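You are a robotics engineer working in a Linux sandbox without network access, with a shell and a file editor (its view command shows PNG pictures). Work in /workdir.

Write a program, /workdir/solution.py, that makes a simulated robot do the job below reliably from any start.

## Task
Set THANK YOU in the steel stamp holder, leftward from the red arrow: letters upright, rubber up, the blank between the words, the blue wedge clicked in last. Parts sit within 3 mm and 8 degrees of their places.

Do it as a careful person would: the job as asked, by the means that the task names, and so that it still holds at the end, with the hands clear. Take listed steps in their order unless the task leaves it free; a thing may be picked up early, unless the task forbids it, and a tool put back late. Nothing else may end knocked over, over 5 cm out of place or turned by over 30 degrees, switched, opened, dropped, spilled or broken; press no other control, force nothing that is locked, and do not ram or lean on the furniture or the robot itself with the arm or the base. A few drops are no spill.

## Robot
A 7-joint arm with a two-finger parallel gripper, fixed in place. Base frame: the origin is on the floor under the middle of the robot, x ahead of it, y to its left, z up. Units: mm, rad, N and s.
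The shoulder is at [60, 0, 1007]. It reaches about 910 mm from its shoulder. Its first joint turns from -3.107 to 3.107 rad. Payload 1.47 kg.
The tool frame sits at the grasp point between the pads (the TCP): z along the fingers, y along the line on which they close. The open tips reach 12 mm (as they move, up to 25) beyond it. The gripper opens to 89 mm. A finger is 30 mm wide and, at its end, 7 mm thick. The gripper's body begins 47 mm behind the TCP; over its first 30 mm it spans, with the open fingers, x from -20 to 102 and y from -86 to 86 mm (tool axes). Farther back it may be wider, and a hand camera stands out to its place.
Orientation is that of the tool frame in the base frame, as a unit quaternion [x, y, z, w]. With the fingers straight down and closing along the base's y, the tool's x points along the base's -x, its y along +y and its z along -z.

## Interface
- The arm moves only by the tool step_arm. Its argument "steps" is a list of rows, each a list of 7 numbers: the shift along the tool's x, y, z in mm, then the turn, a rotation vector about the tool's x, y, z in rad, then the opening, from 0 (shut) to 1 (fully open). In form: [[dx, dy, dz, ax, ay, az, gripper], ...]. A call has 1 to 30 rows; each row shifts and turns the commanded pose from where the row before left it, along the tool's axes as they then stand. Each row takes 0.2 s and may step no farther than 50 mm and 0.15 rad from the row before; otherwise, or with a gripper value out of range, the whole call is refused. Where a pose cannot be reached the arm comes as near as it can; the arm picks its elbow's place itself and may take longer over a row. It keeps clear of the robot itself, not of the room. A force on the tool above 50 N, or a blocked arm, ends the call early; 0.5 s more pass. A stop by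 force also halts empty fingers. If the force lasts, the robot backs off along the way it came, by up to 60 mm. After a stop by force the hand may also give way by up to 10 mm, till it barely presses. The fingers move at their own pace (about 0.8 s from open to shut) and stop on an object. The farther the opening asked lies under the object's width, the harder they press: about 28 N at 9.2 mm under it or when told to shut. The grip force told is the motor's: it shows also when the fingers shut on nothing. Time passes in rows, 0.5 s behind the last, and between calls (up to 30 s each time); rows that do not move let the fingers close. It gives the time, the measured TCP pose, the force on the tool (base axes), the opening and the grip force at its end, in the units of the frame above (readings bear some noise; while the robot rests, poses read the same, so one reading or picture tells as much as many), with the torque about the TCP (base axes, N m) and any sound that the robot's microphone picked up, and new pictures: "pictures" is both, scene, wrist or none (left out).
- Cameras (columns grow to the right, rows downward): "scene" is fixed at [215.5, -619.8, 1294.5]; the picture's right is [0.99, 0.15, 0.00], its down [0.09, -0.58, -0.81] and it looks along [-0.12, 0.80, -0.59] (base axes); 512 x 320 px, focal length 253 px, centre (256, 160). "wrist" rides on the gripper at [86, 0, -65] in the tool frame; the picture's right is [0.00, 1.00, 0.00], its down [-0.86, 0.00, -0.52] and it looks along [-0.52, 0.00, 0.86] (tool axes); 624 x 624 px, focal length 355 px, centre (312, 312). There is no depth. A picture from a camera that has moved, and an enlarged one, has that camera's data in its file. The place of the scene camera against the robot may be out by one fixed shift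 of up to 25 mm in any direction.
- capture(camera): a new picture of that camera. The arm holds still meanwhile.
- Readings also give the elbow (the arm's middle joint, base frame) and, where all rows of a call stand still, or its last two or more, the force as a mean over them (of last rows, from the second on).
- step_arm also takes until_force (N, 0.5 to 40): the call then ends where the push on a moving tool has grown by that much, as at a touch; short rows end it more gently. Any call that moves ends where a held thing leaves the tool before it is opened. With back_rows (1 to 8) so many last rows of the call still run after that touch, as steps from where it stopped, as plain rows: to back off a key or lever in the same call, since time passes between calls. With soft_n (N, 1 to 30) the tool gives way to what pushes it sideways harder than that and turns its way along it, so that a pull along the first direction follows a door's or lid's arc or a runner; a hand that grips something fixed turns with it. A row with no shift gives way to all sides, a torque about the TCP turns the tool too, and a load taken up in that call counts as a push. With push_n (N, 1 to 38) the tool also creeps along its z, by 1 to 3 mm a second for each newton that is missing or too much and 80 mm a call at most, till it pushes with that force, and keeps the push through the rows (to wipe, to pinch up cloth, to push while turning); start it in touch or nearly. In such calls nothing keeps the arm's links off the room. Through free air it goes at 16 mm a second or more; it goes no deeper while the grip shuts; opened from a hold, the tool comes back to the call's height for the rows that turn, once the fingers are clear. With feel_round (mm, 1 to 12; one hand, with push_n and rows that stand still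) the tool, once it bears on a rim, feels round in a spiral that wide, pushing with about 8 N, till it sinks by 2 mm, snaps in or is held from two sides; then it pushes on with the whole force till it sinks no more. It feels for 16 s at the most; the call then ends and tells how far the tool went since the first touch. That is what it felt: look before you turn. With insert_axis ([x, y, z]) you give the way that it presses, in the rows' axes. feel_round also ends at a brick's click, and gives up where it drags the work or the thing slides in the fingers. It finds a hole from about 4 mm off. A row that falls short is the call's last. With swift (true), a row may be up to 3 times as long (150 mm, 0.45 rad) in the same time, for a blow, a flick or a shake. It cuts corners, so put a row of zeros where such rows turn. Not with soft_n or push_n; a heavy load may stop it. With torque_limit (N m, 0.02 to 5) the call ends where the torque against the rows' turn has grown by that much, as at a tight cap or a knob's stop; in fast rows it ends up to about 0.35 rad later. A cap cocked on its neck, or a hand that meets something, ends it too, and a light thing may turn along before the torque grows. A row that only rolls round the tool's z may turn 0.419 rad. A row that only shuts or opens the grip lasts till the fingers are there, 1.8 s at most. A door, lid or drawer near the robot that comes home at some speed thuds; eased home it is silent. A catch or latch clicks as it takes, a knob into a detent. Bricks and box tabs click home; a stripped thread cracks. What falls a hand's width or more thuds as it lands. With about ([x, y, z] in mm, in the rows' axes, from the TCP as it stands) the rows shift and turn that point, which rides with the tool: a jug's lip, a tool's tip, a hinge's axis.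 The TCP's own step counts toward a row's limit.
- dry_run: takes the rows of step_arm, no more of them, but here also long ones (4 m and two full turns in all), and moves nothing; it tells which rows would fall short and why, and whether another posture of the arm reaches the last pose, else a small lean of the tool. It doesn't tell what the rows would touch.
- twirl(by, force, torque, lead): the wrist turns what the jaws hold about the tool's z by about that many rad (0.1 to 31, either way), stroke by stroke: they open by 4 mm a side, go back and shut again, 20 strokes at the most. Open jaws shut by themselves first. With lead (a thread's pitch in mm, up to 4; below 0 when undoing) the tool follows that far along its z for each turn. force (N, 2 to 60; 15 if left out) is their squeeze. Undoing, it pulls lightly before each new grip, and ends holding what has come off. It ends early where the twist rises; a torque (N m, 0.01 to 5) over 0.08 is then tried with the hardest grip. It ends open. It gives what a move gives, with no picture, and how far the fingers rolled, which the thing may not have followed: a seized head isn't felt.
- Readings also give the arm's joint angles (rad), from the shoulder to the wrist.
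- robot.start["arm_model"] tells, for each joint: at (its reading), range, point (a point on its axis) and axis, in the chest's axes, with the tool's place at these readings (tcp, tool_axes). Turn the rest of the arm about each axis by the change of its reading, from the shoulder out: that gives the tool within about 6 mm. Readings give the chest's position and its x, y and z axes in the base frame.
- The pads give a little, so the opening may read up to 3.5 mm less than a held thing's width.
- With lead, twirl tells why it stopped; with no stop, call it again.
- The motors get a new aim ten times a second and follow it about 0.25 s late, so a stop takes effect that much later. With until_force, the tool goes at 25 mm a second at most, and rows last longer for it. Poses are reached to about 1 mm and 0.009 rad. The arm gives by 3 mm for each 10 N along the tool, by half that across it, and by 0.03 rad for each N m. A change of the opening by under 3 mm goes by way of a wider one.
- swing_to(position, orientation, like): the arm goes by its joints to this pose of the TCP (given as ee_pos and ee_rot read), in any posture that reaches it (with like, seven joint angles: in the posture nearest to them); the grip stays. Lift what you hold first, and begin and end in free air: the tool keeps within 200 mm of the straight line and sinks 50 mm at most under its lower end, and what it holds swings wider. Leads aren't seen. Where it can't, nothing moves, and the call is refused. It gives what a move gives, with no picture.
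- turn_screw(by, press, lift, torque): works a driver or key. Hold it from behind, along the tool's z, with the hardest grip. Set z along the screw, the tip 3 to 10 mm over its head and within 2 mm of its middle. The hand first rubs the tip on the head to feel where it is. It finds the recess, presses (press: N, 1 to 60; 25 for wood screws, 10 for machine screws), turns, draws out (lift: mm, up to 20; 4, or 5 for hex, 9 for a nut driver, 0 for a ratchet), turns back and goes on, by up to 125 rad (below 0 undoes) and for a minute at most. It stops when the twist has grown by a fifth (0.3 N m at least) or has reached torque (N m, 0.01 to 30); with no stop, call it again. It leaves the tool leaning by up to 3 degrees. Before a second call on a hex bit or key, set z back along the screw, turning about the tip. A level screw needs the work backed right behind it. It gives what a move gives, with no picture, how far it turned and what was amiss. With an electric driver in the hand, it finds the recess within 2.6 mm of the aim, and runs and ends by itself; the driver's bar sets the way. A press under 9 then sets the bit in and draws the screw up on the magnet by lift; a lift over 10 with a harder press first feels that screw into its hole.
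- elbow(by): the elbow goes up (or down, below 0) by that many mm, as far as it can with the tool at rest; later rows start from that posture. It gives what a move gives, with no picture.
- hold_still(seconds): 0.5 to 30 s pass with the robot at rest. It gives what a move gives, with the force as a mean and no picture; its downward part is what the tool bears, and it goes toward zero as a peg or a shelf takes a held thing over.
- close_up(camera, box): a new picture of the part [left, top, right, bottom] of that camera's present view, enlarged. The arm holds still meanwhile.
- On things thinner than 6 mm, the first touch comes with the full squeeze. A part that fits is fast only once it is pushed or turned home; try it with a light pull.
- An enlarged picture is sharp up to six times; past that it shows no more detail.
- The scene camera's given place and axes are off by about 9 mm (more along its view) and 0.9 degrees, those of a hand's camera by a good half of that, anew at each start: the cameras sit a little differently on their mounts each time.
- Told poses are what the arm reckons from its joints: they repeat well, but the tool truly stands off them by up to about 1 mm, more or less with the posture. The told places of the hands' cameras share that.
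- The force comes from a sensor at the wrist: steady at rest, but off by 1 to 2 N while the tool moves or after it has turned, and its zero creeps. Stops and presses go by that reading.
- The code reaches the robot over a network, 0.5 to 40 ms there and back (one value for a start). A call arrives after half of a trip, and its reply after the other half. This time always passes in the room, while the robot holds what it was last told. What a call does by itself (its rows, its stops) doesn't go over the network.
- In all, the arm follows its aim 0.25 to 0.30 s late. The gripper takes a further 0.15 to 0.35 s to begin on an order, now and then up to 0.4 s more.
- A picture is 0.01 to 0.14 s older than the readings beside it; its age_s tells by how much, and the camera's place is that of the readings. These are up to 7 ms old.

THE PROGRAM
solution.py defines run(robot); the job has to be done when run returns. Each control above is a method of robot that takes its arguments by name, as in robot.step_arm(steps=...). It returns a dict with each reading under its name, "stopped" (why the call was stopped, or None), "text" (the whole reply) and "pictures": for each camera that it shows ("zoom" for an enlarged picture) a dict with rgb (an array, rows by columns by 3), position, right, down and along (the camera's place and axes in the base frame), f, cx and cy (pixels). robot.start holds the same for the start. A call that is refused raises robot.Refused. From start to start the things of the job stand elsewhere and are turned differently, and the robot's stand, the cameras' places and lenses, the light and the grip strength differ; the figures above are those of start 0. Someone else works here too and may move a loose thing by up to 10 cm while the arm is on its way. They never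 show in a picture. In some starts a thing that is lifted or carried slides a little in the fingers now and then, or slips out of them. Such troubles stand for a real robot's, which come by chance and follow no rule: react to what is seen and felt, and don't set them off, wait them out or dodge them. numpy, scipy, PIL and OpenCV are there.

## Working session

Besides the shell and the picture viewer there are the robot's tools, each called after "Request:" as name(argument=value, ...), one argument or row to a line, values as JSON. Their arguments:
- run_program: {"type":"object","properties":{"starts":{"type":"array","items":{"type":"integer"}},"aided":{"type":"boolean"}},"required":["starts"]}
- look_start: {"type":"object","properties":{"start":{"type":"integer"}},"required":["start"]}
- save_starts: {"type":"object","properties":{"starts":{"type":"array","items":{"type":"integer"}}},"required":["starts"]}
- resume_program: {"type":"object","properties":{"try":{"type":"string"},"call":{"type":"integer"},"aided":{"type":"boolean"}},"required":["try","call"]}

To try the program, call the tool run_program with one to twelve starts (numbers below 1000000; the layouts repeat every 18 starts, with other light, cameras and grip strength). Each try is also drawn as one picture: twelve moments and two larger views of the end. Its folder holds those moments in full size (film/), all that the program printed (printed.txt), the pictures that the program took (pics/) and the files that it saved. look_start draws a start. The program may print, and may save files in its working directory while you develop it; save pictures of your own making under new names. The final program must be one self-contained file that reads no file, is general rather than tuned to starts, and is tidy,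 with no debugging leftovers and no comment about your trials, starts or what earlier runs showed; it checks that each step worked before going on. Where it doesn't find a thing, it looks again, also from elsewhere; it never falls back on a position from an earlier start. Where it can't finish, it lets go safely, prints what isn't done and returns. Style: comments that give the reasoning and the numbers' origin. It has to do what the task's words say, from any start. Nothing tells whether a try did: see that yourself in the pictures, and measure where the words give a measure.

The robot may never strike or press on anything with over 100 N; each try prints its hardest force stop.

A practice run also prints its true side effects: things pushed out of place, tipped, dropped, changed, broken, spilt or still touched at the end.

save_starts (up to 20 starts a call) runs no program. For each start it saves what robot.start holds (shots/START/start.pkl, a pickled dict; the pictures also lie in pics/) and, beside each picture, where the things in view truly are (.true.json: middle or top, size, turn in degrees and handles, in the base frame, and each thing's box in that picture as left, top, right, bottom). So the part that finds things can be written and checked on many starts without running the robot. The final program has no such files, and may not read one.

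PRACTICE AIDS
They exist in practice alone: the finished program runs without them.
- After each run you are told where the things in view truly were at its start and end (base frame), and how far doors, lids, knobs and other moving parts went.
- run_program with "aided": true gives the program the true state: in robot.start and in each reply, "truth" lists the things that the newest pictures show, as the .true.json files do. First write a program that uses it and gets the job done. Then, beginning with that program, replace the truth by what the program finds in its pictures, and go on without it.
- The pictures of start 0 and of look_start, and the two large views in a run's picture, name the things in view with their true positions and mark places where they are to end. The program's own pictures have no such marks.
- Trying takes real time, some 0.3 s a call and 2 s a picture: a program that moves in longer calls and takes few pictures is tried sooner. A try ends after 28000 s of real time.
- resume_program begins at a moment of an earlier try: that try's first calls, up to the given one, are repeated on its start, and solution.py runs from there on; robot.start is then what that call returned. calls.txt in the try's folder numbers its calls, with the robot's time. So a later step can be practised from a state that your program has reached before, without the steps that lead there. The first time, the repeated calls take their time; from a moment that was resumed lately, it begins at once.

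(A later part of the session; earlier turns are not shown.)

Request:
run_program(
  starts=[130,131,132,133,134,135,136,137,138,139,140,141],
)

```text
start 130: the program ran to its end; ended at 1212 s after 851 calls; force stops 0; side effects: none; picture: runs/063_start130/film.png
truly, at the start (base frame, mm): letter t block middle [844.0, 11.0, 777.0], turned -36.0 degrees; letter h block middle [737.0, 129.0, 785.0], turned -45.0 degrees; letter a block middle [748.0, -117.0, 777.0], turned -148.0 degrees; letter n block middle [675.0, -44.0, 777.0], turned 127.0 degrees; letter k block middle [554.0, 44.0, 777.0], turned 38.0 degrees; blank stamp block middle [794.0, -75.0, 776.0], turned 91.0 degrees; letter y block middle [637.0, -21.0, 777.0], turned 165.0 degrees; letter o block middle [540.0, 201.0, 777.0], turned 170.0 degrees; letter u block middle [727.0, 51.0, 785.0], turned -45.0 degrees; blue wedge middle [761.0, 17.0, 786.0], turned -45.0 degrees; letter f block middle [581.0, 109.0, 785.0], turned -45.0 degrees; letter e block middle [693.0, 85.0, 785.0], turned -45.0 degrees; letter stamp rack middle [693.0, 85.0, 767.0], turned -45.0 degrees; steel stamp holder middle [523.0, 311.0, 769.0], turned -45.0 degrees; letter l block middle [703.0, 163.0, 785.0], turned -45.0 degrees
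truly, at the end (base frame, mm): letter t block middle [583.0, 258.0, 783.0], turned -45.0 degrees; letter h block middle [571.0, 271.0, 783.0], turned -45.0 degrees; letter a block middle [558.0, 284.0, 783.0], turned -45.0 degrees; letter n block middle [545.0, 296.0, 783.0], turned -45.0 degrees; letter k block middle [532.0, 309.0, 783.0], turned -45.0 degrees; blank stamp block middle [520.0, 322.0, 782.0], turned -45.0 degrees; letter y block middle [507.0, 334.0, 783.0], turned -45.0 degrees; letter o block middle [494.0, 347.0, 783.0], turned 135.0 degrees; letter u block middle [481.0, 361.0, 783.0], turned -44.0 degrees; blue wedge middle [469.0, 373.0, 784.0], turned 135.0 degrees; steel stamp holder middle [523.0, 311.0, 769.0], turned -45.0 degrees; letter f block middle [581.0, 109.0, 785.0], turned -45.0 degrees; letter l block middle [703.0, 163.0, 785.0], turned -45.0 degrees; inner tile bottom flap middle [702.0, 432.0, 763.0], turned to 12.1 degrees (shut 180.0, open 0.0); outer tile bottom flap middle [643.0, 551.0, 763.0], turned to 10.1 degrees (shut 180.0, open 0.0); inner tile left flap middle [704.0, 482.0, 763.0], turned to 16.1 degrees (shut 180.0, open 0.0)
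truly, parts that move: inner tile bottom flap turns from 180 (shut) to 0 (open) degrees: 12.1 at the start, 12.1 to 12.1 on the way, 12.1 at the end; inner tile left flap turns from 180 (shut) to 0 (open) degrees: 16.1 at the start, 16.1 to 16.1 on the way, 16.1 at the end; outer tile bottom flap turns from 180 (shut) to 0 (open) degrees: 10.1 at the start, 10.1 to 10.1 on the way, 10.1 at the end; outer tile right flap turns from 180 (shut) to 0 (open) degrees: 14.1 at the start, 14.1 to 14.1 on the way, 14.1 at the end
Looking again: a move fell short (stopped in row 15: the held thing left the tool; the commanded pose is now the measured one).
Looking again: the fingers did not shut on A as they should.
Looking again: a move fell short (stopped in row 9: the held thing left the tool; the commanded pose is now the measured one).
Looking again: a move fell short (stopped in row 19: the held thing left the tool; the commanded pose is now the measured one).
THANK YOU is set and the wedge has clicked in.

start 131: the program ran to its end; ended at 886 s after 627 calls; force stops 0; side effects: none; picture: runs/063_start131/film.png
truly, at the start (base frame, mm): letter t block middle [522.0, 86.0, 777.0], turned 4.0 degrees; letter h block middle [674.0, 223.0, 785.0], turned -46.0 degrees; letter a block middle [725.0, -6.0, 777.0], turned -118.0 degrees; letter n block middle [603.0, 22.0, 777.0], turned 109.0 degrees; letter k block middle [744.0, 58.0, 777.0], turned 35.0 degrees; blank stamp block middle [364.0, 257.0, 776.0], turned 54.0 degrees; letter y block middle [552.0, 171.0, 785.0], turned -46.0 degrees; letter o block middle [425.0, 249.0, 777.0], turned -63.0 degrees; letter u block middle [460.0, 150.0, 777.0], turned 79.0 degrees; blue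 wedge middle [696.0, 111.0, 786.0], turned -46.0 degrees; letter f block middle [518.0, 206.0, 785.0], turned -46.0 degrees; letter e block middle [629.0, 180.0, 785.0], turned -46.0 degrees
truly, at the end (base frame, mm): letter t block middle [513.0, 329.0, 783.0], turned -45.0 degrees; letter h block middle [500.0, 342.0, 783.0], turned 135.0 degrees; letter a block middle [487.0, 354.0, 783.0], turned -45.0 degrees; letter n block middle [474.0, 367.0, 783.0], turned -45.0 degrees; letter k block middle [462.0, 380.0, 783.0], turned -45.0 degrees; blank stamp block middle [449.0, 393.0, 782.0], turned 135.0 degrees; letter y block middle [436.0, 405.0, 783.0], turned -45.0 degrees; letter o block middle [424.0, 418.0, 783.0], turned 135.0 degrees; letter u block middle [411.0, 431.0, 783.0], turned -45.0 degrees; blue wedge middle [398.0, 443.0, 784.0], turned 135.0 degrees; steel stamp holder middle [452.0, 382.0, 769.0], turned -45.0 degrees; letter f block middle [518.0, 206.0, 785.0], turned -46.0 degrees; letter l block middle [641.0, 258.0, 785.0], turned -46.0 degrees; letter e block middle [629.0, 180.0, 785.0], turned -46.0 degrees; letter stamp rack middle [629.0, 180.0, 767.0], turned -46.0 degrees; bread tile middle [657.0, 528.0, 762.0], turned -46.0 degrees
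truly, parts that move: inner tile bottom flap turns from 180 (shut) to 0 (open) degrees: 12.1 at the start, 12.1 to 12.1 on the way, 12.1 at the end; inner tile left flap turns from 180 (shut) to 0 (open) degrees: 16.1 at the start, 16.1 to 16.1 on the way, 16.1 at the end; outer tile bottom flap turns from 180 (shut) to 0 (open) degrees: 10.1 at the start, 10.1 to 10.1 on the way, 10.1 at the end
Looking again: a move fell short (stopped in row 7: the held thing left the tool; the commanded pose is now the measured one).
Looking again: a move fell short (stopped in row 14: the held thing left the tool; the commanded pose is now the measured one).
THANK YOU is set and the wedge has clicked in.

start 132: the program ran to its end; ended at 817 s after 578 calls; force stops 0; side effects: none; picture: runs/063_start132/film.png
truly, at the start (base frame, mm): letter t block middle [468.0, 251.0, 777.0], turned -119.0 degrees; letter h block middle [472.0, 197.0, 777.0], turned -57.0 degrees; letter a block middle [498.0, 300.0, 777.0], turned -165.0 degrees; letter k block middle [776.0, 58.0, 777.0], turned -132.0 degrees; blank stamp block middle [581.0, 85.0, 776.0], turned 48.0 degrees; letter y block middle [658.0, 13.0, 777.0], turned 36.0 degrees; letter o block middle [407.0, 331.0, 777.0], turned 150.0 degrees; letter u block middle [693.0, -16.0, 777.0], turned 12.0 degrees
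truly, at the end (base frame, mm): letter t block middle [548.0, 364.0, 783.0], turned -45.0 degrees; letter h block middle [535.0, 377.0, 783.0], turned 135.0 degrees; letter a block middle [523.0, 390.0, 783.0], turned -45.0 degrees; letter n block middle [510.0, 402.0, 783.0], turned -45.0 degrees; letter k block middle [497.0, 415.0, 783.0], turned -45.0 degrees; blank stamp block middle [484.0, 428.0, 782.0], turned 135.0 degrees; letter y block middle [472.0, 441.0, 783.0], turned -45.0 degrees; letter o block middle [459.0, 454.0, 783.0], turned -45.0 degrees; letter u block middle [446.0, 467.0, 783.0], turned -45.0 degrees; blue wedge middle [433.0, 479.0, 784.0], turned 135.0 degrees; steel stamp holder middle [488.0, 417.0, 769.0], turned -45.0 degrees; letter f block middle [546.0, 215.0, 785.0], turned -45.0 degrees; letter e block middle [658.0, 191.0, 785.0], turned -45.0 degrees; letter stamp rack middle [658.0, 191.0, 767.0], turned -45.0 degrees; bread tile middle [693.0, 563.0, 762.0], turned -46.0 degrees; grey craft mat middle [742.0, 531.0, 761.0], turned -45.0 degrees
truly, parts that move: inner tile bottom flap turns from 180 (shut) to 0 (open) degrees: 12.1 at the start, 12.1 to 12.1 on the way, 12.1 at the end; inner tile left flap turns from 180 (shut) to 0 (open) degrees: 16.1 at the start, 16.1 to 16.1 on the way, 16.1 at the end; outer tile bottom flap turns from 180 (shut) to 0 (open) degrees: 10.1 at the start, 10.1 to 10.1 on the way, 10.1 at the end
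Looking again: a move fell short (stopped in row 11: the held thing left the tool; the commanded pose is now the measured one).
THANK YOU is set and the wedge has clicked in.

start 133: the program ran to its end; ended at 916 s after 640 calls; force stops 0; side effects: none; picture: runs/063_start133/film.png
truly, at the start (base frame, mm): letter t block middle [432.0, 239.0, 777.0], turned -157.0 degrees; letter h block middle [528.0, 281.0, 769.0], turned 129.0 degrees; letter a block middle [471.0, 69.0, 777.0], turned 23.0 degrees; letter n block middle [543.0, 77.0, 785.0], turned -45.0 degrees; letter k block middle [590.0, -55.0, 777.0], turned 92.0 degrees; blank stamp block middle [504.0, 37.0, 776.0], turned -42.0 degrees; letter y block middle [650.0, -69.0, 777.0], turned 129.0 degrees; letter o block middle [535.0, -10.0, 777.0], turned -29.0 degrees; letter u block middle [735.0, 42.0, 777.0], turned -159.0 degrees; blue wedge middle [720.0, -40.0, 778.0], turned 79.0 degrees
truly, at the end (base frame, mm): letter t block middle [477.0, 293.0, 783.0], turned -45.0 degrees; letter h block middle [465.0, 306.0, 783.0], turned 135.0 degrees; letter a block middle [452.0, 319.0, 783.0], turned -45.0 degrees; letter n block middle [439.0, 332.0, 783.0], turned -45.0 degrees; letter k block middle [426.0, 344.0, 783.0], turned -45.0 degrees; blank stamp block middle [414.0, 357.0, 782.0], turned -45.0 degrees; letter y block middle [401.0, 370.0, 783.0], turned -45.0 degrees; letter o block middle [388.0, 382.0, 783.0], turned 135.0 degrees; letter u block middle [376.0, 396.0, 783.0], turned -45.0 degrees; blue wedge middle [363.0, 408.0, 784.0], turned 135.0 degrees; steel stamp holder middle [417.0, 347.0, 769.0], turned -45.0 degrees; letter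 f block middle [475.0, 144.0, 785.0], turned -45.0 degrees; letter l block middle [597.0, 198.0, 785.0], turned -45.0 degrees; inner tile bottom flap middle [596.0, 467.0, 763.0], turned to 12.1 degrees (shut 180.0, open 0.0); letter e block middle [587.0, 120.0, 785.0], turned -45.0 degrees; letter stamp rack middle [587.0, 120.0, 767.0], turned -45.0 degrees
truly, parts that move: inner tile bottom flap turns from 180 (shut) to 0 (open) degrees: 12.1 at the start, 12.1 to 12.1 on the way, 12.1 at the end; inner tile left flap turns from 180 (shut) to 0 (open) degrees: 16.1 at the start, 16.1 to 16.1 on the way, 16.1 at the end; inner tile right flap turns from 180 (shut) to 0 (open) degrees: 28.1 at the start, 28.1 to 28.1 on the way, 28.1 at the end; inner tile top flap turns from 180 (shut) to 0 (open) degrees: 34 at the start, 34 to 34 on the way, 34 at the end; outer tile bottom flap turns from 180 (shut) to 0 (open) degrees: 10.1 at the start, 10.1 to 10.1 on the way, 10.1 at the end
Looking again: a move fell short (stopped in row 13: the held thing left the tool; the commanded pose is now the measured one).
Looking again: a move fell short (stopped in row 8: the held thing left the tool; the commanded pose is now the measured one).
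THANK YOU is set and the wedge has clicked in.

start 134: the program ran to its end; ended at 1811 s after 997 calls; force stops 0; side effects: none; picture: runs/063_start134/film.png
truly, at the start (base frame, mm): letter t block middle [528.0, 222.0, 769.0], turned 140.0 degrees; letter h block middle [447.0, 236.0, 777.0], turned 99.0 degrees; letter a block middle [601.0, 3.0, 777.0], turned 98.0 degrees; letter n block middle [750.0, -19.0, 777.0], turned 140.0 degrees; letter k block middle [499.0, 182.0, 777.0], turned 119.0 degrees; blank stamp block middle [753.0, -89.0, 776.0], turned -59.0 degrees; letter y block middle [733.0, 128.0, 786.0], turned 45.0 degrees; letter o block middle [633.0, 232.0, 785.0], turned -45.0 degrees; letter u block middle [541.0, 32.0, 777.0], turned 99.0 degrees; blue wedge middle [842.0, 45.0, 778.0], turned 103.0 degrees; letter f block middle [546.0, 144.0, 785.0], turned -45.0 degrees; letter e block middle [658.0, 120.0, 785.0], turned -45.0 degrees; letter stamp rack middle [658.0, 120.0, 767.0], turned -45.0 degrees
truly, at the end (base frame, mm): letter t block middle [548.0, 294.0, 783.0], turned -45.0 degrees; letter h block middle [535.0, 306.0, 783.0], turned -45.0 degrees; letter a block middle [523.0, 319.0, 783.0], turned -45.0 degrees; letter n block middle [510.0, 332.0, 783.0], turned -45.0 degrees; letter k block middle [497.0, 344.0, 783.0], turned -45.0 degrees; blank stamp block middle [484.0, 357.0, 782.0], turned 135.0 degrees; letter y block middle [472.0, 370.0, 783.0], turned -45.0 degrees; letter o block middle [459.0, 383.0, 783.0], turned -45.0 degrees; letter u block middle [446.0, 395.0, 783.0], turned -45.0 degrees; blue wedge middle [433.0, 408.0, 784.0], turned 135.0 degrees; steel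 stamp holder middle [488.0, 347.0, 769.0], turned -45.0 degrees; letter f block middle [547.0, 148.0, 785.0], turned -46.0 degrees; letter l block middle [670.0, 200.0, 785.0], turned -46.0 degrees; inner tile bottom flap middle [667.0, 467.0, 763.0], turned to 12.1 degrees (shut 180.0, open 0.0); letter e block middle [659.0, 123.0, 785.0], turned -46.0 degrees; inner tile left flap middle [669.0, 517.0, 763.0], turned to 16.1 degrees (shut 180.0, open 0.0)
truly, parts that move: inner tile bottom flap turns from 180 (shut) to 0 (open) degrees: 12.1 at the start, 12.1 to 12.1 on the way, 12.1 at the end; inner tile left flap turns from 180 (shut) to 0 (open) degrees: 16.1 at the start, 16.1 to 16.1 on the way, 16.1 at the end; outer tile bottom flap turns from 180 (shut) to 0 (open) degrees: 10.1 at the start, 10.1 to 10.1 on the way, 10.1 at the end; outer tile left flap turns from 180 (shut) to 0 (open) degrees: 9.1 at the start, 9.1 to 9.1 on the way, 9.1 at the end; outer tile right flap turns from 180 (shut) to 0 (open) degrees: 14.1 at the start, 14.1 to 14.1 on the way, 14.1 at the end; inner tile right flap turns from 180 (shut) to 0 (open) degrees: 28.1 at the start, 28.1 to 28.1 on the way, 28.1 at the end
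Looking again: N sits too badly in the hand to go into the slot.
Looking again: N is not where it was.
Looking again: Y was jammed in the rack.
Looking again: Y sits too badly in the hand to go into the slot.
THANK YOU is set and the wedge has clicked in.

start 135: the program ran to its end; ended at 733 s after 484 calls; force stops 0; side effects: none; picture: runs/063_start135/film.png
truly, at the start (base frame, mm): letter t block middle [440.0, 234.0, 777.0], turned -57.0 degrees; letter h block middle [525.0, 146.0, 777.0], turned 67.0 degrees; letter a block middle [564.0, 110.0, 777.0], turned 93.0 degrees; letter n block middle [656.0, 24.0, 777.0], turned -45.0 degrees; letter k block middle [772.0, 177.0, 777.0], turned 70.0 degrees; blank stamp block middle [588.0, 260.0, 784.0], turned -45.0 degrees; letter y block middle [428.0, 380.0, 777.0], turned 49.0 degrees; letter o block middle [437.0, 321.0, 777.0], turned -39.0 degrees; letter u block middle [378.0, 299.0, 777.0], turned 87.0 degrees; blue wedge middle [761.0, 110.0, 778.0], turned -134.0 degrees; letter f block middle [510.0, 251.0, 785.0], turned -45.0 degrees; letter e block middle [622.0, 227.0, 785.0], turned -45.0 degrees; letter stamp rack middle [622.0, 227.0, 767.0], turned -45.0 degrees
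truly, at the end (base frame, mm): letter t block middle [513.0, 399.0, 783.0], turned -45.0 degrees; letter h block middle [500.0, 412.0, 783.0], turned 135.0 degrees; letter a block middle [487.0, 425.0, 783.0], turned -45.0 degrees; letter n block middle [474.0, 437.0, 783.0], turned -45.0 degrees; letter k block middle [462.0, 450.0, 783.0], turned -45.0 degrees; blank stamp block middle [449.0, 463.0, 782.0], turned 135.0 degrees; letter y block middle [436.0, 476.0, 783.0], turned -45.0 degrees; letter o block middle [423.0, 488.0, 783.0], turned -45.0 degrees; letter u block middle [411.0, 501.0, 783.0], turned -45.0 degrees; blue wedge middle [398.0, 514.0, 784.0], turned 135.0 degrees; steel stamp holder middle [452.0, 453.0, 769.0], turned -45.0 degrees; letter f block middle [510.0, 251.0, 785.0], turned -45.0 degrees; letter l block middle [632.0, 304.0, 785.0], turned -45.0 degrees; letter e block middle [622.0, 227.0, 785.0], turned -45.0 degrees; inner tile bottom flap middle [632.0, 574.0, 763.0], turned to 12.1 degrees (shut 180.0, open 0.0); letter stamp rack middle [622.0, 227.0, 767.0], turned -45.0 degrees
truly, parts that move: inner tile bottom flap turns from 180 (shut) to 0 (open) degrees: 12.1 at the start, 12.1 to 12.1 on the way, 12.1 at the end; inner tile left flap turns from 180 (shut) to 0 (open) degrees: 16.1 at the start, 16.1 to 16.1 on the way, 16.1 at the end; outer tile bottom flap turns from 180 (shut) to 0 (open) degrees: 10.1 at the start, 10.1 to 10.1 on the way, 10.1 at the end; outer tile right flap turns from 180 (shut) to 0 (open) degrees: 14.1 at the start, 14.1 to 14.1 on the way, 14.1 at the end
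THANK YOU is set and the wedge has clicked in.

start 136: the program ran to its end; ended at 728 s after 506 calls; force stops 0; side effects: none; picture: runs/063_start136/film.png
truly, at the start (base frame, mm): letter t block middle [371.0, 333.0, 777.0], turned 22.0 degrees; letter h block middle [541.0, 63.0, 777.0], turned -149.0 degrees; letter a block middle [413.0, 238.0, 777.0], turned 36.0 degrees; letter n block middle [616.0, 18.0, 777.0], turned 43.0 degrees; letter k block middle [512.0, 100.0, 777.0], turned -149.0 degrees; blank stamp block middle [745.0, 47.0, 776.0], turned -124.0 degrees; letter y block middle [450.0, 152.0, 777.0], turned 13.0 degrees; letter o block middle [563.0, 303.0, 785.0], turned -45.0 degrees; letter u block middle [621.0, 157.0, 785.0], turned -45.0 degrees; blue wedge middle [714.0, 102.0, 778.0], turned -20.0 degrees; letter f block middle [475.0, 215.0, 785.0], turned -45.0 degrees; letter e block middle [587.0, 191.0, 785.0], turned -45.0 degrees; letter stamp rack middle [587.0, 191.0, 767.0], turned -45.0 degrees; letter l block middle [597.0, 269.0, 785.0], turned -45.0 degrees; steel stamp holder middle [417.0, 417.0, 769.0], turned -45.0 degrees
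truly, at the end (base frame, mm): letter t block middle [477.0, 364.0, 783.0], turned -45.0 degrees; letter h block middle [465.0, 377.0, 783.0], turned -45.0 degrees; letter a block middle [452.0, 389.0, 783.0], turned -45.0 degrees; letter n block middle [439.0, 402.0, 783.0], turned -45.0 degrees; letter k block middle [426.0, 415.0, 783.0], turned -45.0 degrees; blank stamp block middle [414.0, 428.0, 782.0], turned 135.0 degrees; letter y block middle [401.0, 440.0, 783.0], turned -45.0 degrees; letter o block middle [388.0, 453.0, 783.0], turned -45.0 degrees; letter u block middle [376.0, 466.0, 783.0], turned -45.0 degrees; blue wedge middle [363.0, 479.0, 784.0], turned 135.0 degrees; steel stamp holder middle [417.0, 417.0, 769.0], turned -45.0 degrees; letter f block middle [475.0, 215.0, 785.0], turned -45.0 degrees; letter l block middle [597.0, 269.0, 785.0], turned -45.0 degrees; letter stamp rack middle [587.0, 191.0, 767.0], turned -45.0 degrees; bread tile middle [622.0, 563.0, 762.0], turned -46.0 degrees; inner tile right flap middle [646.0, 539.0, 765.0], turned to 28.1 degrees (shut 180.0, open 0.0)
truly, parts that move: inner tile bottom flap turns from 180 (shut) to 0 (open) degrees: 12.1 at the start, 12.1 to 12.1 on the way, 12.1 at the end; inner tile left flap turns from 180 (shut) to 0 (open) degrees: 16.1 at the start, 16.1 to 16.1 on the way, 16.1 at the end; inner tile right flap turns from 180 (shut) to 0 (open) degrees: 28.1 at the start, 28.1 to 28.1 on the way, 28.1 at the end
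THANK YOU is set and the wedge has clicked in.

start 137: the program ran to its end; ended at 827 s after 609 calls; force stops 0; side effects: none; picture: runs/063_start137/film.png
truly, at the start (base frame, mm): letter t block middle [649.0, -57.0, 777.0], turned 19.0 degrees; letter h block middle [710.0, 150.0, 785.0], turned -45.0 degrees; letter a block middle [498.0, 183.0, 777.0], turned -62.0 degrees; letter n block middle [776.0, -24.0, 777.0], turned -37.0 degrees; letter k block middle [476.0, 132.0, 777.0], turned -51.0 degrees; blank stamp block middle [628.0, 290.0, 776.0], turned -131.0 degrees; letter y block middle [599.0, 8.0, 777.0], turned -31.0 degrees; letter o block middle [417.0, 243.0, 777.0], turned 57.0 degrees; letter u block middle [551.0, 54.0, 777.0], turned -9.0 degrees; blue wedge middle [470.0, 224.0, 778.0], turned -21.0 degrees; steel stamp holder middle [488.0, 346.0, 769.0], turned -45.0 degrees; letter f block middle [555.0, 130.0, 785.0], turned -45.0 degrees; inner tile bottom flap middle [667.0, 467.0, 763.0], turned to 12.1 degrees (shut 180.0, open 0.0); letter l block middle [676.0, 184.0, 785.0], turned -45.0 degrees; inner tile left flap middle [669.0, 517.0, 763.0], turned to 16.1 degrees (shut 180.0, open 0.0); outer tile bottom flap middle [608.0, 586.0, 763.0], turned to 10.1 degrees (shut 180.0, open 0.0)
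truly, at the end (base frame, mm): letter t block middle [548.0, 293.0, 783.0], turned -45.0 degrees; letter h block middle [535.0, 306.0, 783.0], turned 135.0 degrees; letter a block middle [523.0, 319.0, 783.0], turned -45.0 degrees; letter n block middle [510.0, 331.0, 783.0], turned -45.0 degrees; letter k block middle [497.0, 344.0, 783.0], turned -45.0 degrees; blank stamp block middle [485.0, 357.0, 782.0], turned -45.0 degrees; letter y block middle [472.0, 370.0, 783.0], turned -45.0 degrees; letter o block middle [459.0, 383.0, 783.0], turned -45.0 degrees; letter u block middle [446.0, 395.0, 783.0], turned -45.0 degrees; blue wedge middle [433.0, 408.0, 784.0], turned 135.0 degrees; steel stamp holder middle [488.0, 347.0, 769.0], turned -45.0 degrees; letter f block middle [555.0, 130.0, 785.0], turned -45.0 degrees; letter l block middle [676.0, 184.0, 785.0], turned -45.0 degrees; letter e block middle [666.0, 106.0, 785.0], turned -45.0 degrees; bread tile middle [693.0, 492.0, 762.0], turned -46.0 degrees; letter stamp rack middle [666.0, 106.0, 767.0], turned -45.0 degrees
truly, parts that move: inner tile bottom flap turns from 180 (shut) to 0 (open) degrees: 12.1 at the start, 12.1 to 12.1 on the way, 12.1 at the end; inner tile left flap turns from 180 (shut) to 0 (open) degrees: 16.1 at the start, 16.1 to 16.1 on the way, 16.1 at the end; outer tile bottom flap turns from 180 (shut) to 0 (open) degrees: 10.1 at the start, 10.1 to 10.1 on the way, 10.1 at the end
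Looking again: H sits too badly in the hand to go into the slot.
Looking again: the fingers did not shut on N as they should.
THANK YOU is set and the wedge has clicked in.

start 138: the program ran to its end; ended at 694 s after 506 calls; force stops 0; side effects: none; picture: runs/063_start138/film.png
truly, at the start (base frame, mm): letter t block middle [542.0, 7.0, 785.0], turned -45.0 degrees; letter h block middle [397.0, 77.0, 777.0], turned -149.0 degrees; letter a block middle [484.0, 231.0, 777.0], turned -36.0 degrees; letter n block middle [706.0, -20.0, 777.0], turned 18.0 degrees; letter k block middle [629.0, 95.0, 785.0], turned -45.0 degrees; blank stamp block middle [334.0, 189.0, 776.0], turned -67.0 degrees; letter y block middle [564.0, -100.0, 777.0], turned -141.0 degrees; letter o block middle [282.0, 178.0, 777.0], turned -123.0 degrees; letter u block middle [465.0, 1.0, 777.0], turned -178.0 degrees; blue wedge middle [621.0, -63.0, 778.0], turned 6.0 degrees; letter f block middle [440.0, 109.0, 785.0], turned -45.0 degrees; letter e block middle [552.0, 85.0, 785.0], turned -45.0 degrees; letter stamp rack middle [552.0, 85.0, 767.0], turned -45.0 degrees; letter l block middle [561.0, 163.0, 785.0], turned -45.0 degrees; steel stamp holder middle [382.0, 311.0, 769.0], turned -45.0 degrees; printed box card middle [717.0, 194.0, 762.0], turned -63.0 degrees
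truly, at the end (base frame, mm): letter t block middle [442.0, 258.0, 783.0], turned -45.0 degrees; letter h block middle [429.0, 271.0, 783.0], turned 135.0 degrees; letter a block middle [417.0, 284.0, 783.0], turned -45.0 degrees; letter n block middle [404.0, 296.0, 783.0], turned -45.0 degrees; letter k block middle [391.0, 309.0, 783.0], turned -45.0 degrees; blank stamp block middle [378.0, 322.0, 782.0], turned 135.0 degrees; letter y block middle [366.0, 334.0, 783.0], turned -45.0 degrees; letter o block middle [353.0, 347.0, 783.0], turned -45.0 degrees; letter u block middle [340.0, 360.0, 783.0], turned -45.0 degrees; blue wedge middle [327.0, 373.0, 784.0], turned 135.0 degrees; steel stamp holder middle [382.0, 311.0, 769.0], turned -45.0 degrees; letter f block middle [440.0, 109.0, 785.0], turned -45.0 degrees; letter l block middle [561.0, 163.0, 785.0], turned -45.0 degrees; inner tile bottom flap middle [561.0, 432.0, 763.0], turned to 12.1 degrees (shut 180.0, open 0.0); letter e block middle [552.0, 85.0, 785.0], turned -45.0 degrees; letter stamp rack middle [552.0, 85.0, 767.0], turned -45.0 degrees
truly, parts that move: inner tile bottom flap turns from 180 (shut) to 0 (open) degrees: 12.1 at the start, 12.1 to 12.1 on the way, 12.1 at the end; inner tile left flap turns from 180 (shut) to 0 (open) degrees: 16.1 at the start, 16.1 to 16.1 on the way, 16.1 at the end; outer tile bottom flap turns from 180 (shut) to 0 (open) degrees: 10.1 at the start, 10.1 to 10.1 on the way, 10.1 at the end; outer tile right flap turns from 180 (shut) to 0 (open) degrees: 14.1 at the start, 14.1 to 14.1 on the way, 14.1 at the end
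THANK YOU is set and the wedge has clicked in.

start 139: the program ran to its end; ended at 1004 s after 685 calls; force stops 0; side effects: none; picture: runs/063_start139/film.png
truly, at the start (base frame, mm): letter t block middle [535.0, 232.0, 777.0], turned 67.0 degrees; letter h block middle [217.0, 410.0, 777.0], turned -133.0 degrees; letter a block middle [201.0, 525.0, 777.0], turned 68.0 degrees; letter n block middle [435.0, 170.0, 777.0], turned -69.0 degrees; letter k block middle [493.0, 186.0, 777.0], turned 151.0 degrees; blank stamp block middle [350.0, 251.0, 776.0], turned 10.0 degrees; letter y block middle [318.0, 301.0, 769.0], turned 27.0 degrees; letter o block middle [391.0, 211.0, 777.0], turned -132.0 degrees; letter u block middle [581.0, 251.0, 777.0], turned -126.0 degrees; blue wedge middle [478.0, 300.0, 786.0], turned -45.0 degrees; letter f block middle [298.0, 392.0, 785.0], turned -45.0 degrees; letter e block middle [410.0, 368.0, 785.0], turned -45.0 degrees; letter l block middle [420.0, 446.0, 785.0], turned -45.0 degrees; letter stamp rack middle [410.0, 368.0, 767.0], turned -45.0 degrees; steel stamp holder middle [240.0, 594.0, 769.0], turned -45.0 degrees; printed box card middle [575.0, 476.0, 762.0], turned -63.0 degrees
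truly, at the end (base frame, mm): letter t block middle [301.0, 541.0, 783.0], turned -45.0 degrees; letter h block middle [288.0, 553.0, 783.0], turned -45.0 degrees; letter a block middle [275.0, 566.0, 783.0], turned -45.0 degrees; letter n block middle [262.0, 579.0, 783.0], turned 135.0 degrees; letter k block middle [249.0, 592.0, 783.0], turned -45.0 degrees; blank stamp block middle [237.0, 605.0, 782.0], turned -45.0 degrees; letter y block middle [224.0, 617.0, 783.0], turned -45.0 degrees; letter o block middle [212.0, 630.0, 783.0], turned -45.0 degrees; letter u block middle [199.0, 643.0, 783.0], turned -45.0 degrees; blue wedge middle [186.0, 656.0, 784.0], turned 135.0 degrees; steel stamp holder middle [240.0, 594.0, 769.0], turned -45.0 degrees; letter f block middle [298.0, 392.0, 785.0], turned -45.0 degrees; letter l block middle [420.0, 446.0, 785.0], turned -45.0 degrees; letter e block middle [410.0, 368.0, 785.0], turned -45.0 degrees; letter stamp rack middle [410.0, 368.0, 767.0], turned -45.0 degrees; inner tile bottom flap middle [420.0, 715.0, 763.0], turned to 12.1 degrees (shut 180.0, open 0.0)
truly, parts that move: inner tile bottom flap turns from 180 (shut) to 0 (open) degrees: 12.1 at the start, 12.1 to 12.1 on the way, 12.1 at the end; inner tile left flap turns from 180 (shut) to 0 (open) degrees: 16.1 at the start, 16.1 to 16.1 on the way, 16.1 at the end; outer tile bottom flap turns from 180 (shut) to 0 (open) degrees: 10.1 at the start, 10.1 to 10.1 on the way, 10.1 at the end; outer tile right flap turns from 180 (shut) to 0 (open) degrees: 14.1 at the start, 14.1 to 14.1 on the way, 14.1 at the end
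Looking again: a move fell short (stopped in row 21: the held thing left the tool; the commanded pose is now the measured one).
THANK YOU is set and the wedge has clicked in.

start 140: the program ran to its end; ended at 1116 s after 786 calls; force stops 0; side effects: none; picture: runs/063_start140/film.png
truly, at the start (base frame, mm): letter t block middle [246.0, 334.0, 777.0], turned -170.0 degrees; letter h block middle [700.0, 121.0, 777.0], turned 128.0 degrees; letter a block middle [477.0, 354.0, 777.0], turned 108.0 degrees; letter n block middle [382.0, 174.0, 777.0], turned 21.0 degrees; letter k block middle [594.0, 201.0, 785.0], turned -45.0 degrees; blank stamp block middle [600.0, 17.0, 776.0], turned -54.0 degrees; letter y block middle [332.0, 245.0, 777.0], turned -100.0 degrees; letter o block middle [490.0, 35.0, 777.0], turned 107.0 degrees; letter u block middle [550.0, 157.0, 785.0], turned -45.0 degrees; blue wedge middle [635.0, 95.0, 778.0], turned -52.0 degrees; letter f block middle [404.0, 215.0, 785.0], turned -45.0 degrees; letter e block middle [516.0, 191.0, 785.0], turned -45.0 degrees; letter l block middle [526.0, 269.0, 785.0], turned -45.0 degrees; letter stamp rack middle [516.0, 191.0, 767.0], turned -45.0 degrees; steel stamp holder middle [346.0, 417.0, 769.0], turned -45.0 degrees; printed box card middle [681.0, 299.0, 762.0], turned -63.0 degrees
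truly, at the end (base frame, mm): letter t block middle [407.0, 364.0, 783.0], turned -45.0 degrees; letter h block middle [394.0, 377.0, 783.0], turned -45.0 degrees; letter a block middle [381.0, 390.0, 783.0], turned -45.0 degrees; letter n block middle [369.0, 402.0, 783.0], turned -45.0 degrees; letter k block middle [356.0, 415.0, 783.0], turned -45.0 degrees; blank stamp block middle [343.0, 428.0, 782.0], turned 135.0 degrees; letter y block middle [330.0, 440.0, 783.0], turned -45.0 degrees; letter o block middle [318.0, 453.0, 783.0], turned -45.0 degrees; letter u block middle [305.0, 466.0, 783.0], turned -45.0 degrees; blue wedge middle [292.0, 479.0, 784.0], turned 135.0 degrees; steel stamp holder middle [347.0, 417.0, 769.0], turned -45.0 degrees; letter f block middle [404.0, 215.0, 785.0], turned -45.0 degrees; letter l block middle [526.0, 269.0, 785.0], turned -46.0 degrees; letter e block middle [516.0, 191.0, 785.0], turned -45.0 degrees; letter stamp rack middle [516.0, 191.0, 767.0], turned -45.0 degrees; inner tile bottom flap middle [526.0, 538.0, 763.0], turned to 12.1 degrees (shut 180.0, open 0.0)
truly, parts that move: inner tile bottom flap turns from 180 (shut) to 0 (open) degrees: 12.1 at the start, 12.1 to 12.1 on the way, 12.1 at the end; inner tile left flap turns from 180 (shut) to 0 (open) degrees: 16.1 at the start, 16.1 to 16.1 on the way, 16.1 at the end; outer tile bottom flap turns from 180 (shut) to 0 (open) degrees: 10.1 at the start, 10.1 to 10.1 on the way, 10.1 at the end; inner tile right flap turns from 180 (shut) to 0 (open) degrees: 28.1 at the start, 28.1 to 28.1 on the way, 28.1 at the end; outer tile left flap turns from 180 (shut) to 0 (open) degrees: 9.1 at the start, 9.1 to 9.1 on the way, 9.1 at the end; outer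 tile right flap turns from 180 (shut) to 0 (open) degrees: 14.1 at the start, 14.1 to 14.1 on the way, 14.1 at the end; outer tile top flap turns from 180 (shut) to 0 (open) degrees: 30.1 at the start, 30.1 to 30.1 on the way, 30.1 at the end
Looking again: T is not where it was.
Looking again: N sits too badly in the hand to go into the slot.
Looking again: a move fell short (stopped in row 8: the held thing left the tool; the commanded pose is now the measured one).
THANK YOU is set and the wedge has clicked in.

start 141: the program ran to its end; ended at 714 s after 477 calls; force stops 0; side effects: none; picture: runs/063_start141/film.png
truly, at the start (base frame, mm): letter t block middle [465.0, 143.0, 777.0], turned -162.0 degrees; letter h block middle [693.0, 96.0, 777.0], turned 0.0 degrees; letter a block middle [508.0, 393.0, 777.0], turned 147.0 degrees; letter n block middle [598.0, 61.0, 777.0], turned -68.0 degrees; letter k block middle [711.0, 137.0, 777.0], turned -131.0 degrees; blank stamp block middle [528.0, 76.0, 776.0], turned -64.0 degrees; letter y block middle [358.0, 303.0, 777.0], turned 83.0 degrees; letter o block middle [527.0, 338.0, 785.0], turned -45.0 degrees; letter u block middle [505.0, 115.0, 777.0], turned -9.0 degrees; blue wedge middle [389.0, 332.0, 778.0], turned 140.0 degrees; steel stamp holder middle [382.0, 453.0, 769.0], turned -45.0 degrees; letter f block middle [440.0, 250.0, 785.0], turned -45.0 degrees
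truly, at the end (base frame, mm): letter t block middle [442.0, 400.0, 783.0], turned -45.0 degrees; letter h block middle [429.0, 412.0, 783.0], turned -45.0 degrees; letter a block middle [417.0, 425.0, 783.0], turned -45.0 degrees; letter n block middle [404.0, 438.0, 783.0], turned 135.0 degrees; letter k block middle [391.0, 450.0, 783.0], turned -45.0 degrees; blank stamp block middle [378.0, 463.0, 782.0], turned 135.0 degrees; letter y block middle [365.0, 476.0, 783.0], turned -45.0 degrees; letter o block middle [353.0, 489.0, 783.0], turned 135.0 degrees; letter u block middle [339.0, 502.0, 783.0], turned -45.0 degrees; blue wedge middle [327.0, 514.0, 784.0], turned -45.0 degrees; steel stamp holder middle [382.0, 453.0, 769.0], turned -45.0 degrees; letter f block middle [440.0, 250.0, 785.0], turned -45.0 degrees; letter l block middle [561.0, 304.0, 785.0], turned -45.0 degrees; letter e block middle [551.0, 226.0, 785.0], turned -45.0 degrees; letter stamp rack middle [551.0, 226.0, 767.0], turned -45.0 degrees; bread tile middle [587.0, 599.0, 762.0], turned -46.0 degrees
truly, parts that move: outer tile bottom flap turns from 180 (shut) to 0 (open) degrees: 10.1 at the start, 10.1 to 10.1 on the way, 10.1 at the end; outer tile right flap turns from 180 (shut) to 0 (open) degrees: 14.1 at the start, 14.1 to 14.1 on the way, 14.1 at the end
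THANK YOU is set and the wedge has clicked in.
```

```bash
cd /workdir && cmp solution.py dev/final_v3.py && echo same && wc solution.py && grep -nE "truth|DEBUG|open\(|imwrite|pickle|start [0-9]|runs?/" solution.py | head; ls runs | tail -14
```

```text
same
 1776 11283 89277 solution.py
298:    def open(self):
062_start125
062_start70
063_start130
063_start131
063_start132
063_start133
063_start134
063_start135
063_start136
063_start137
063_start138
063_start139
063_start140
063_start141
```

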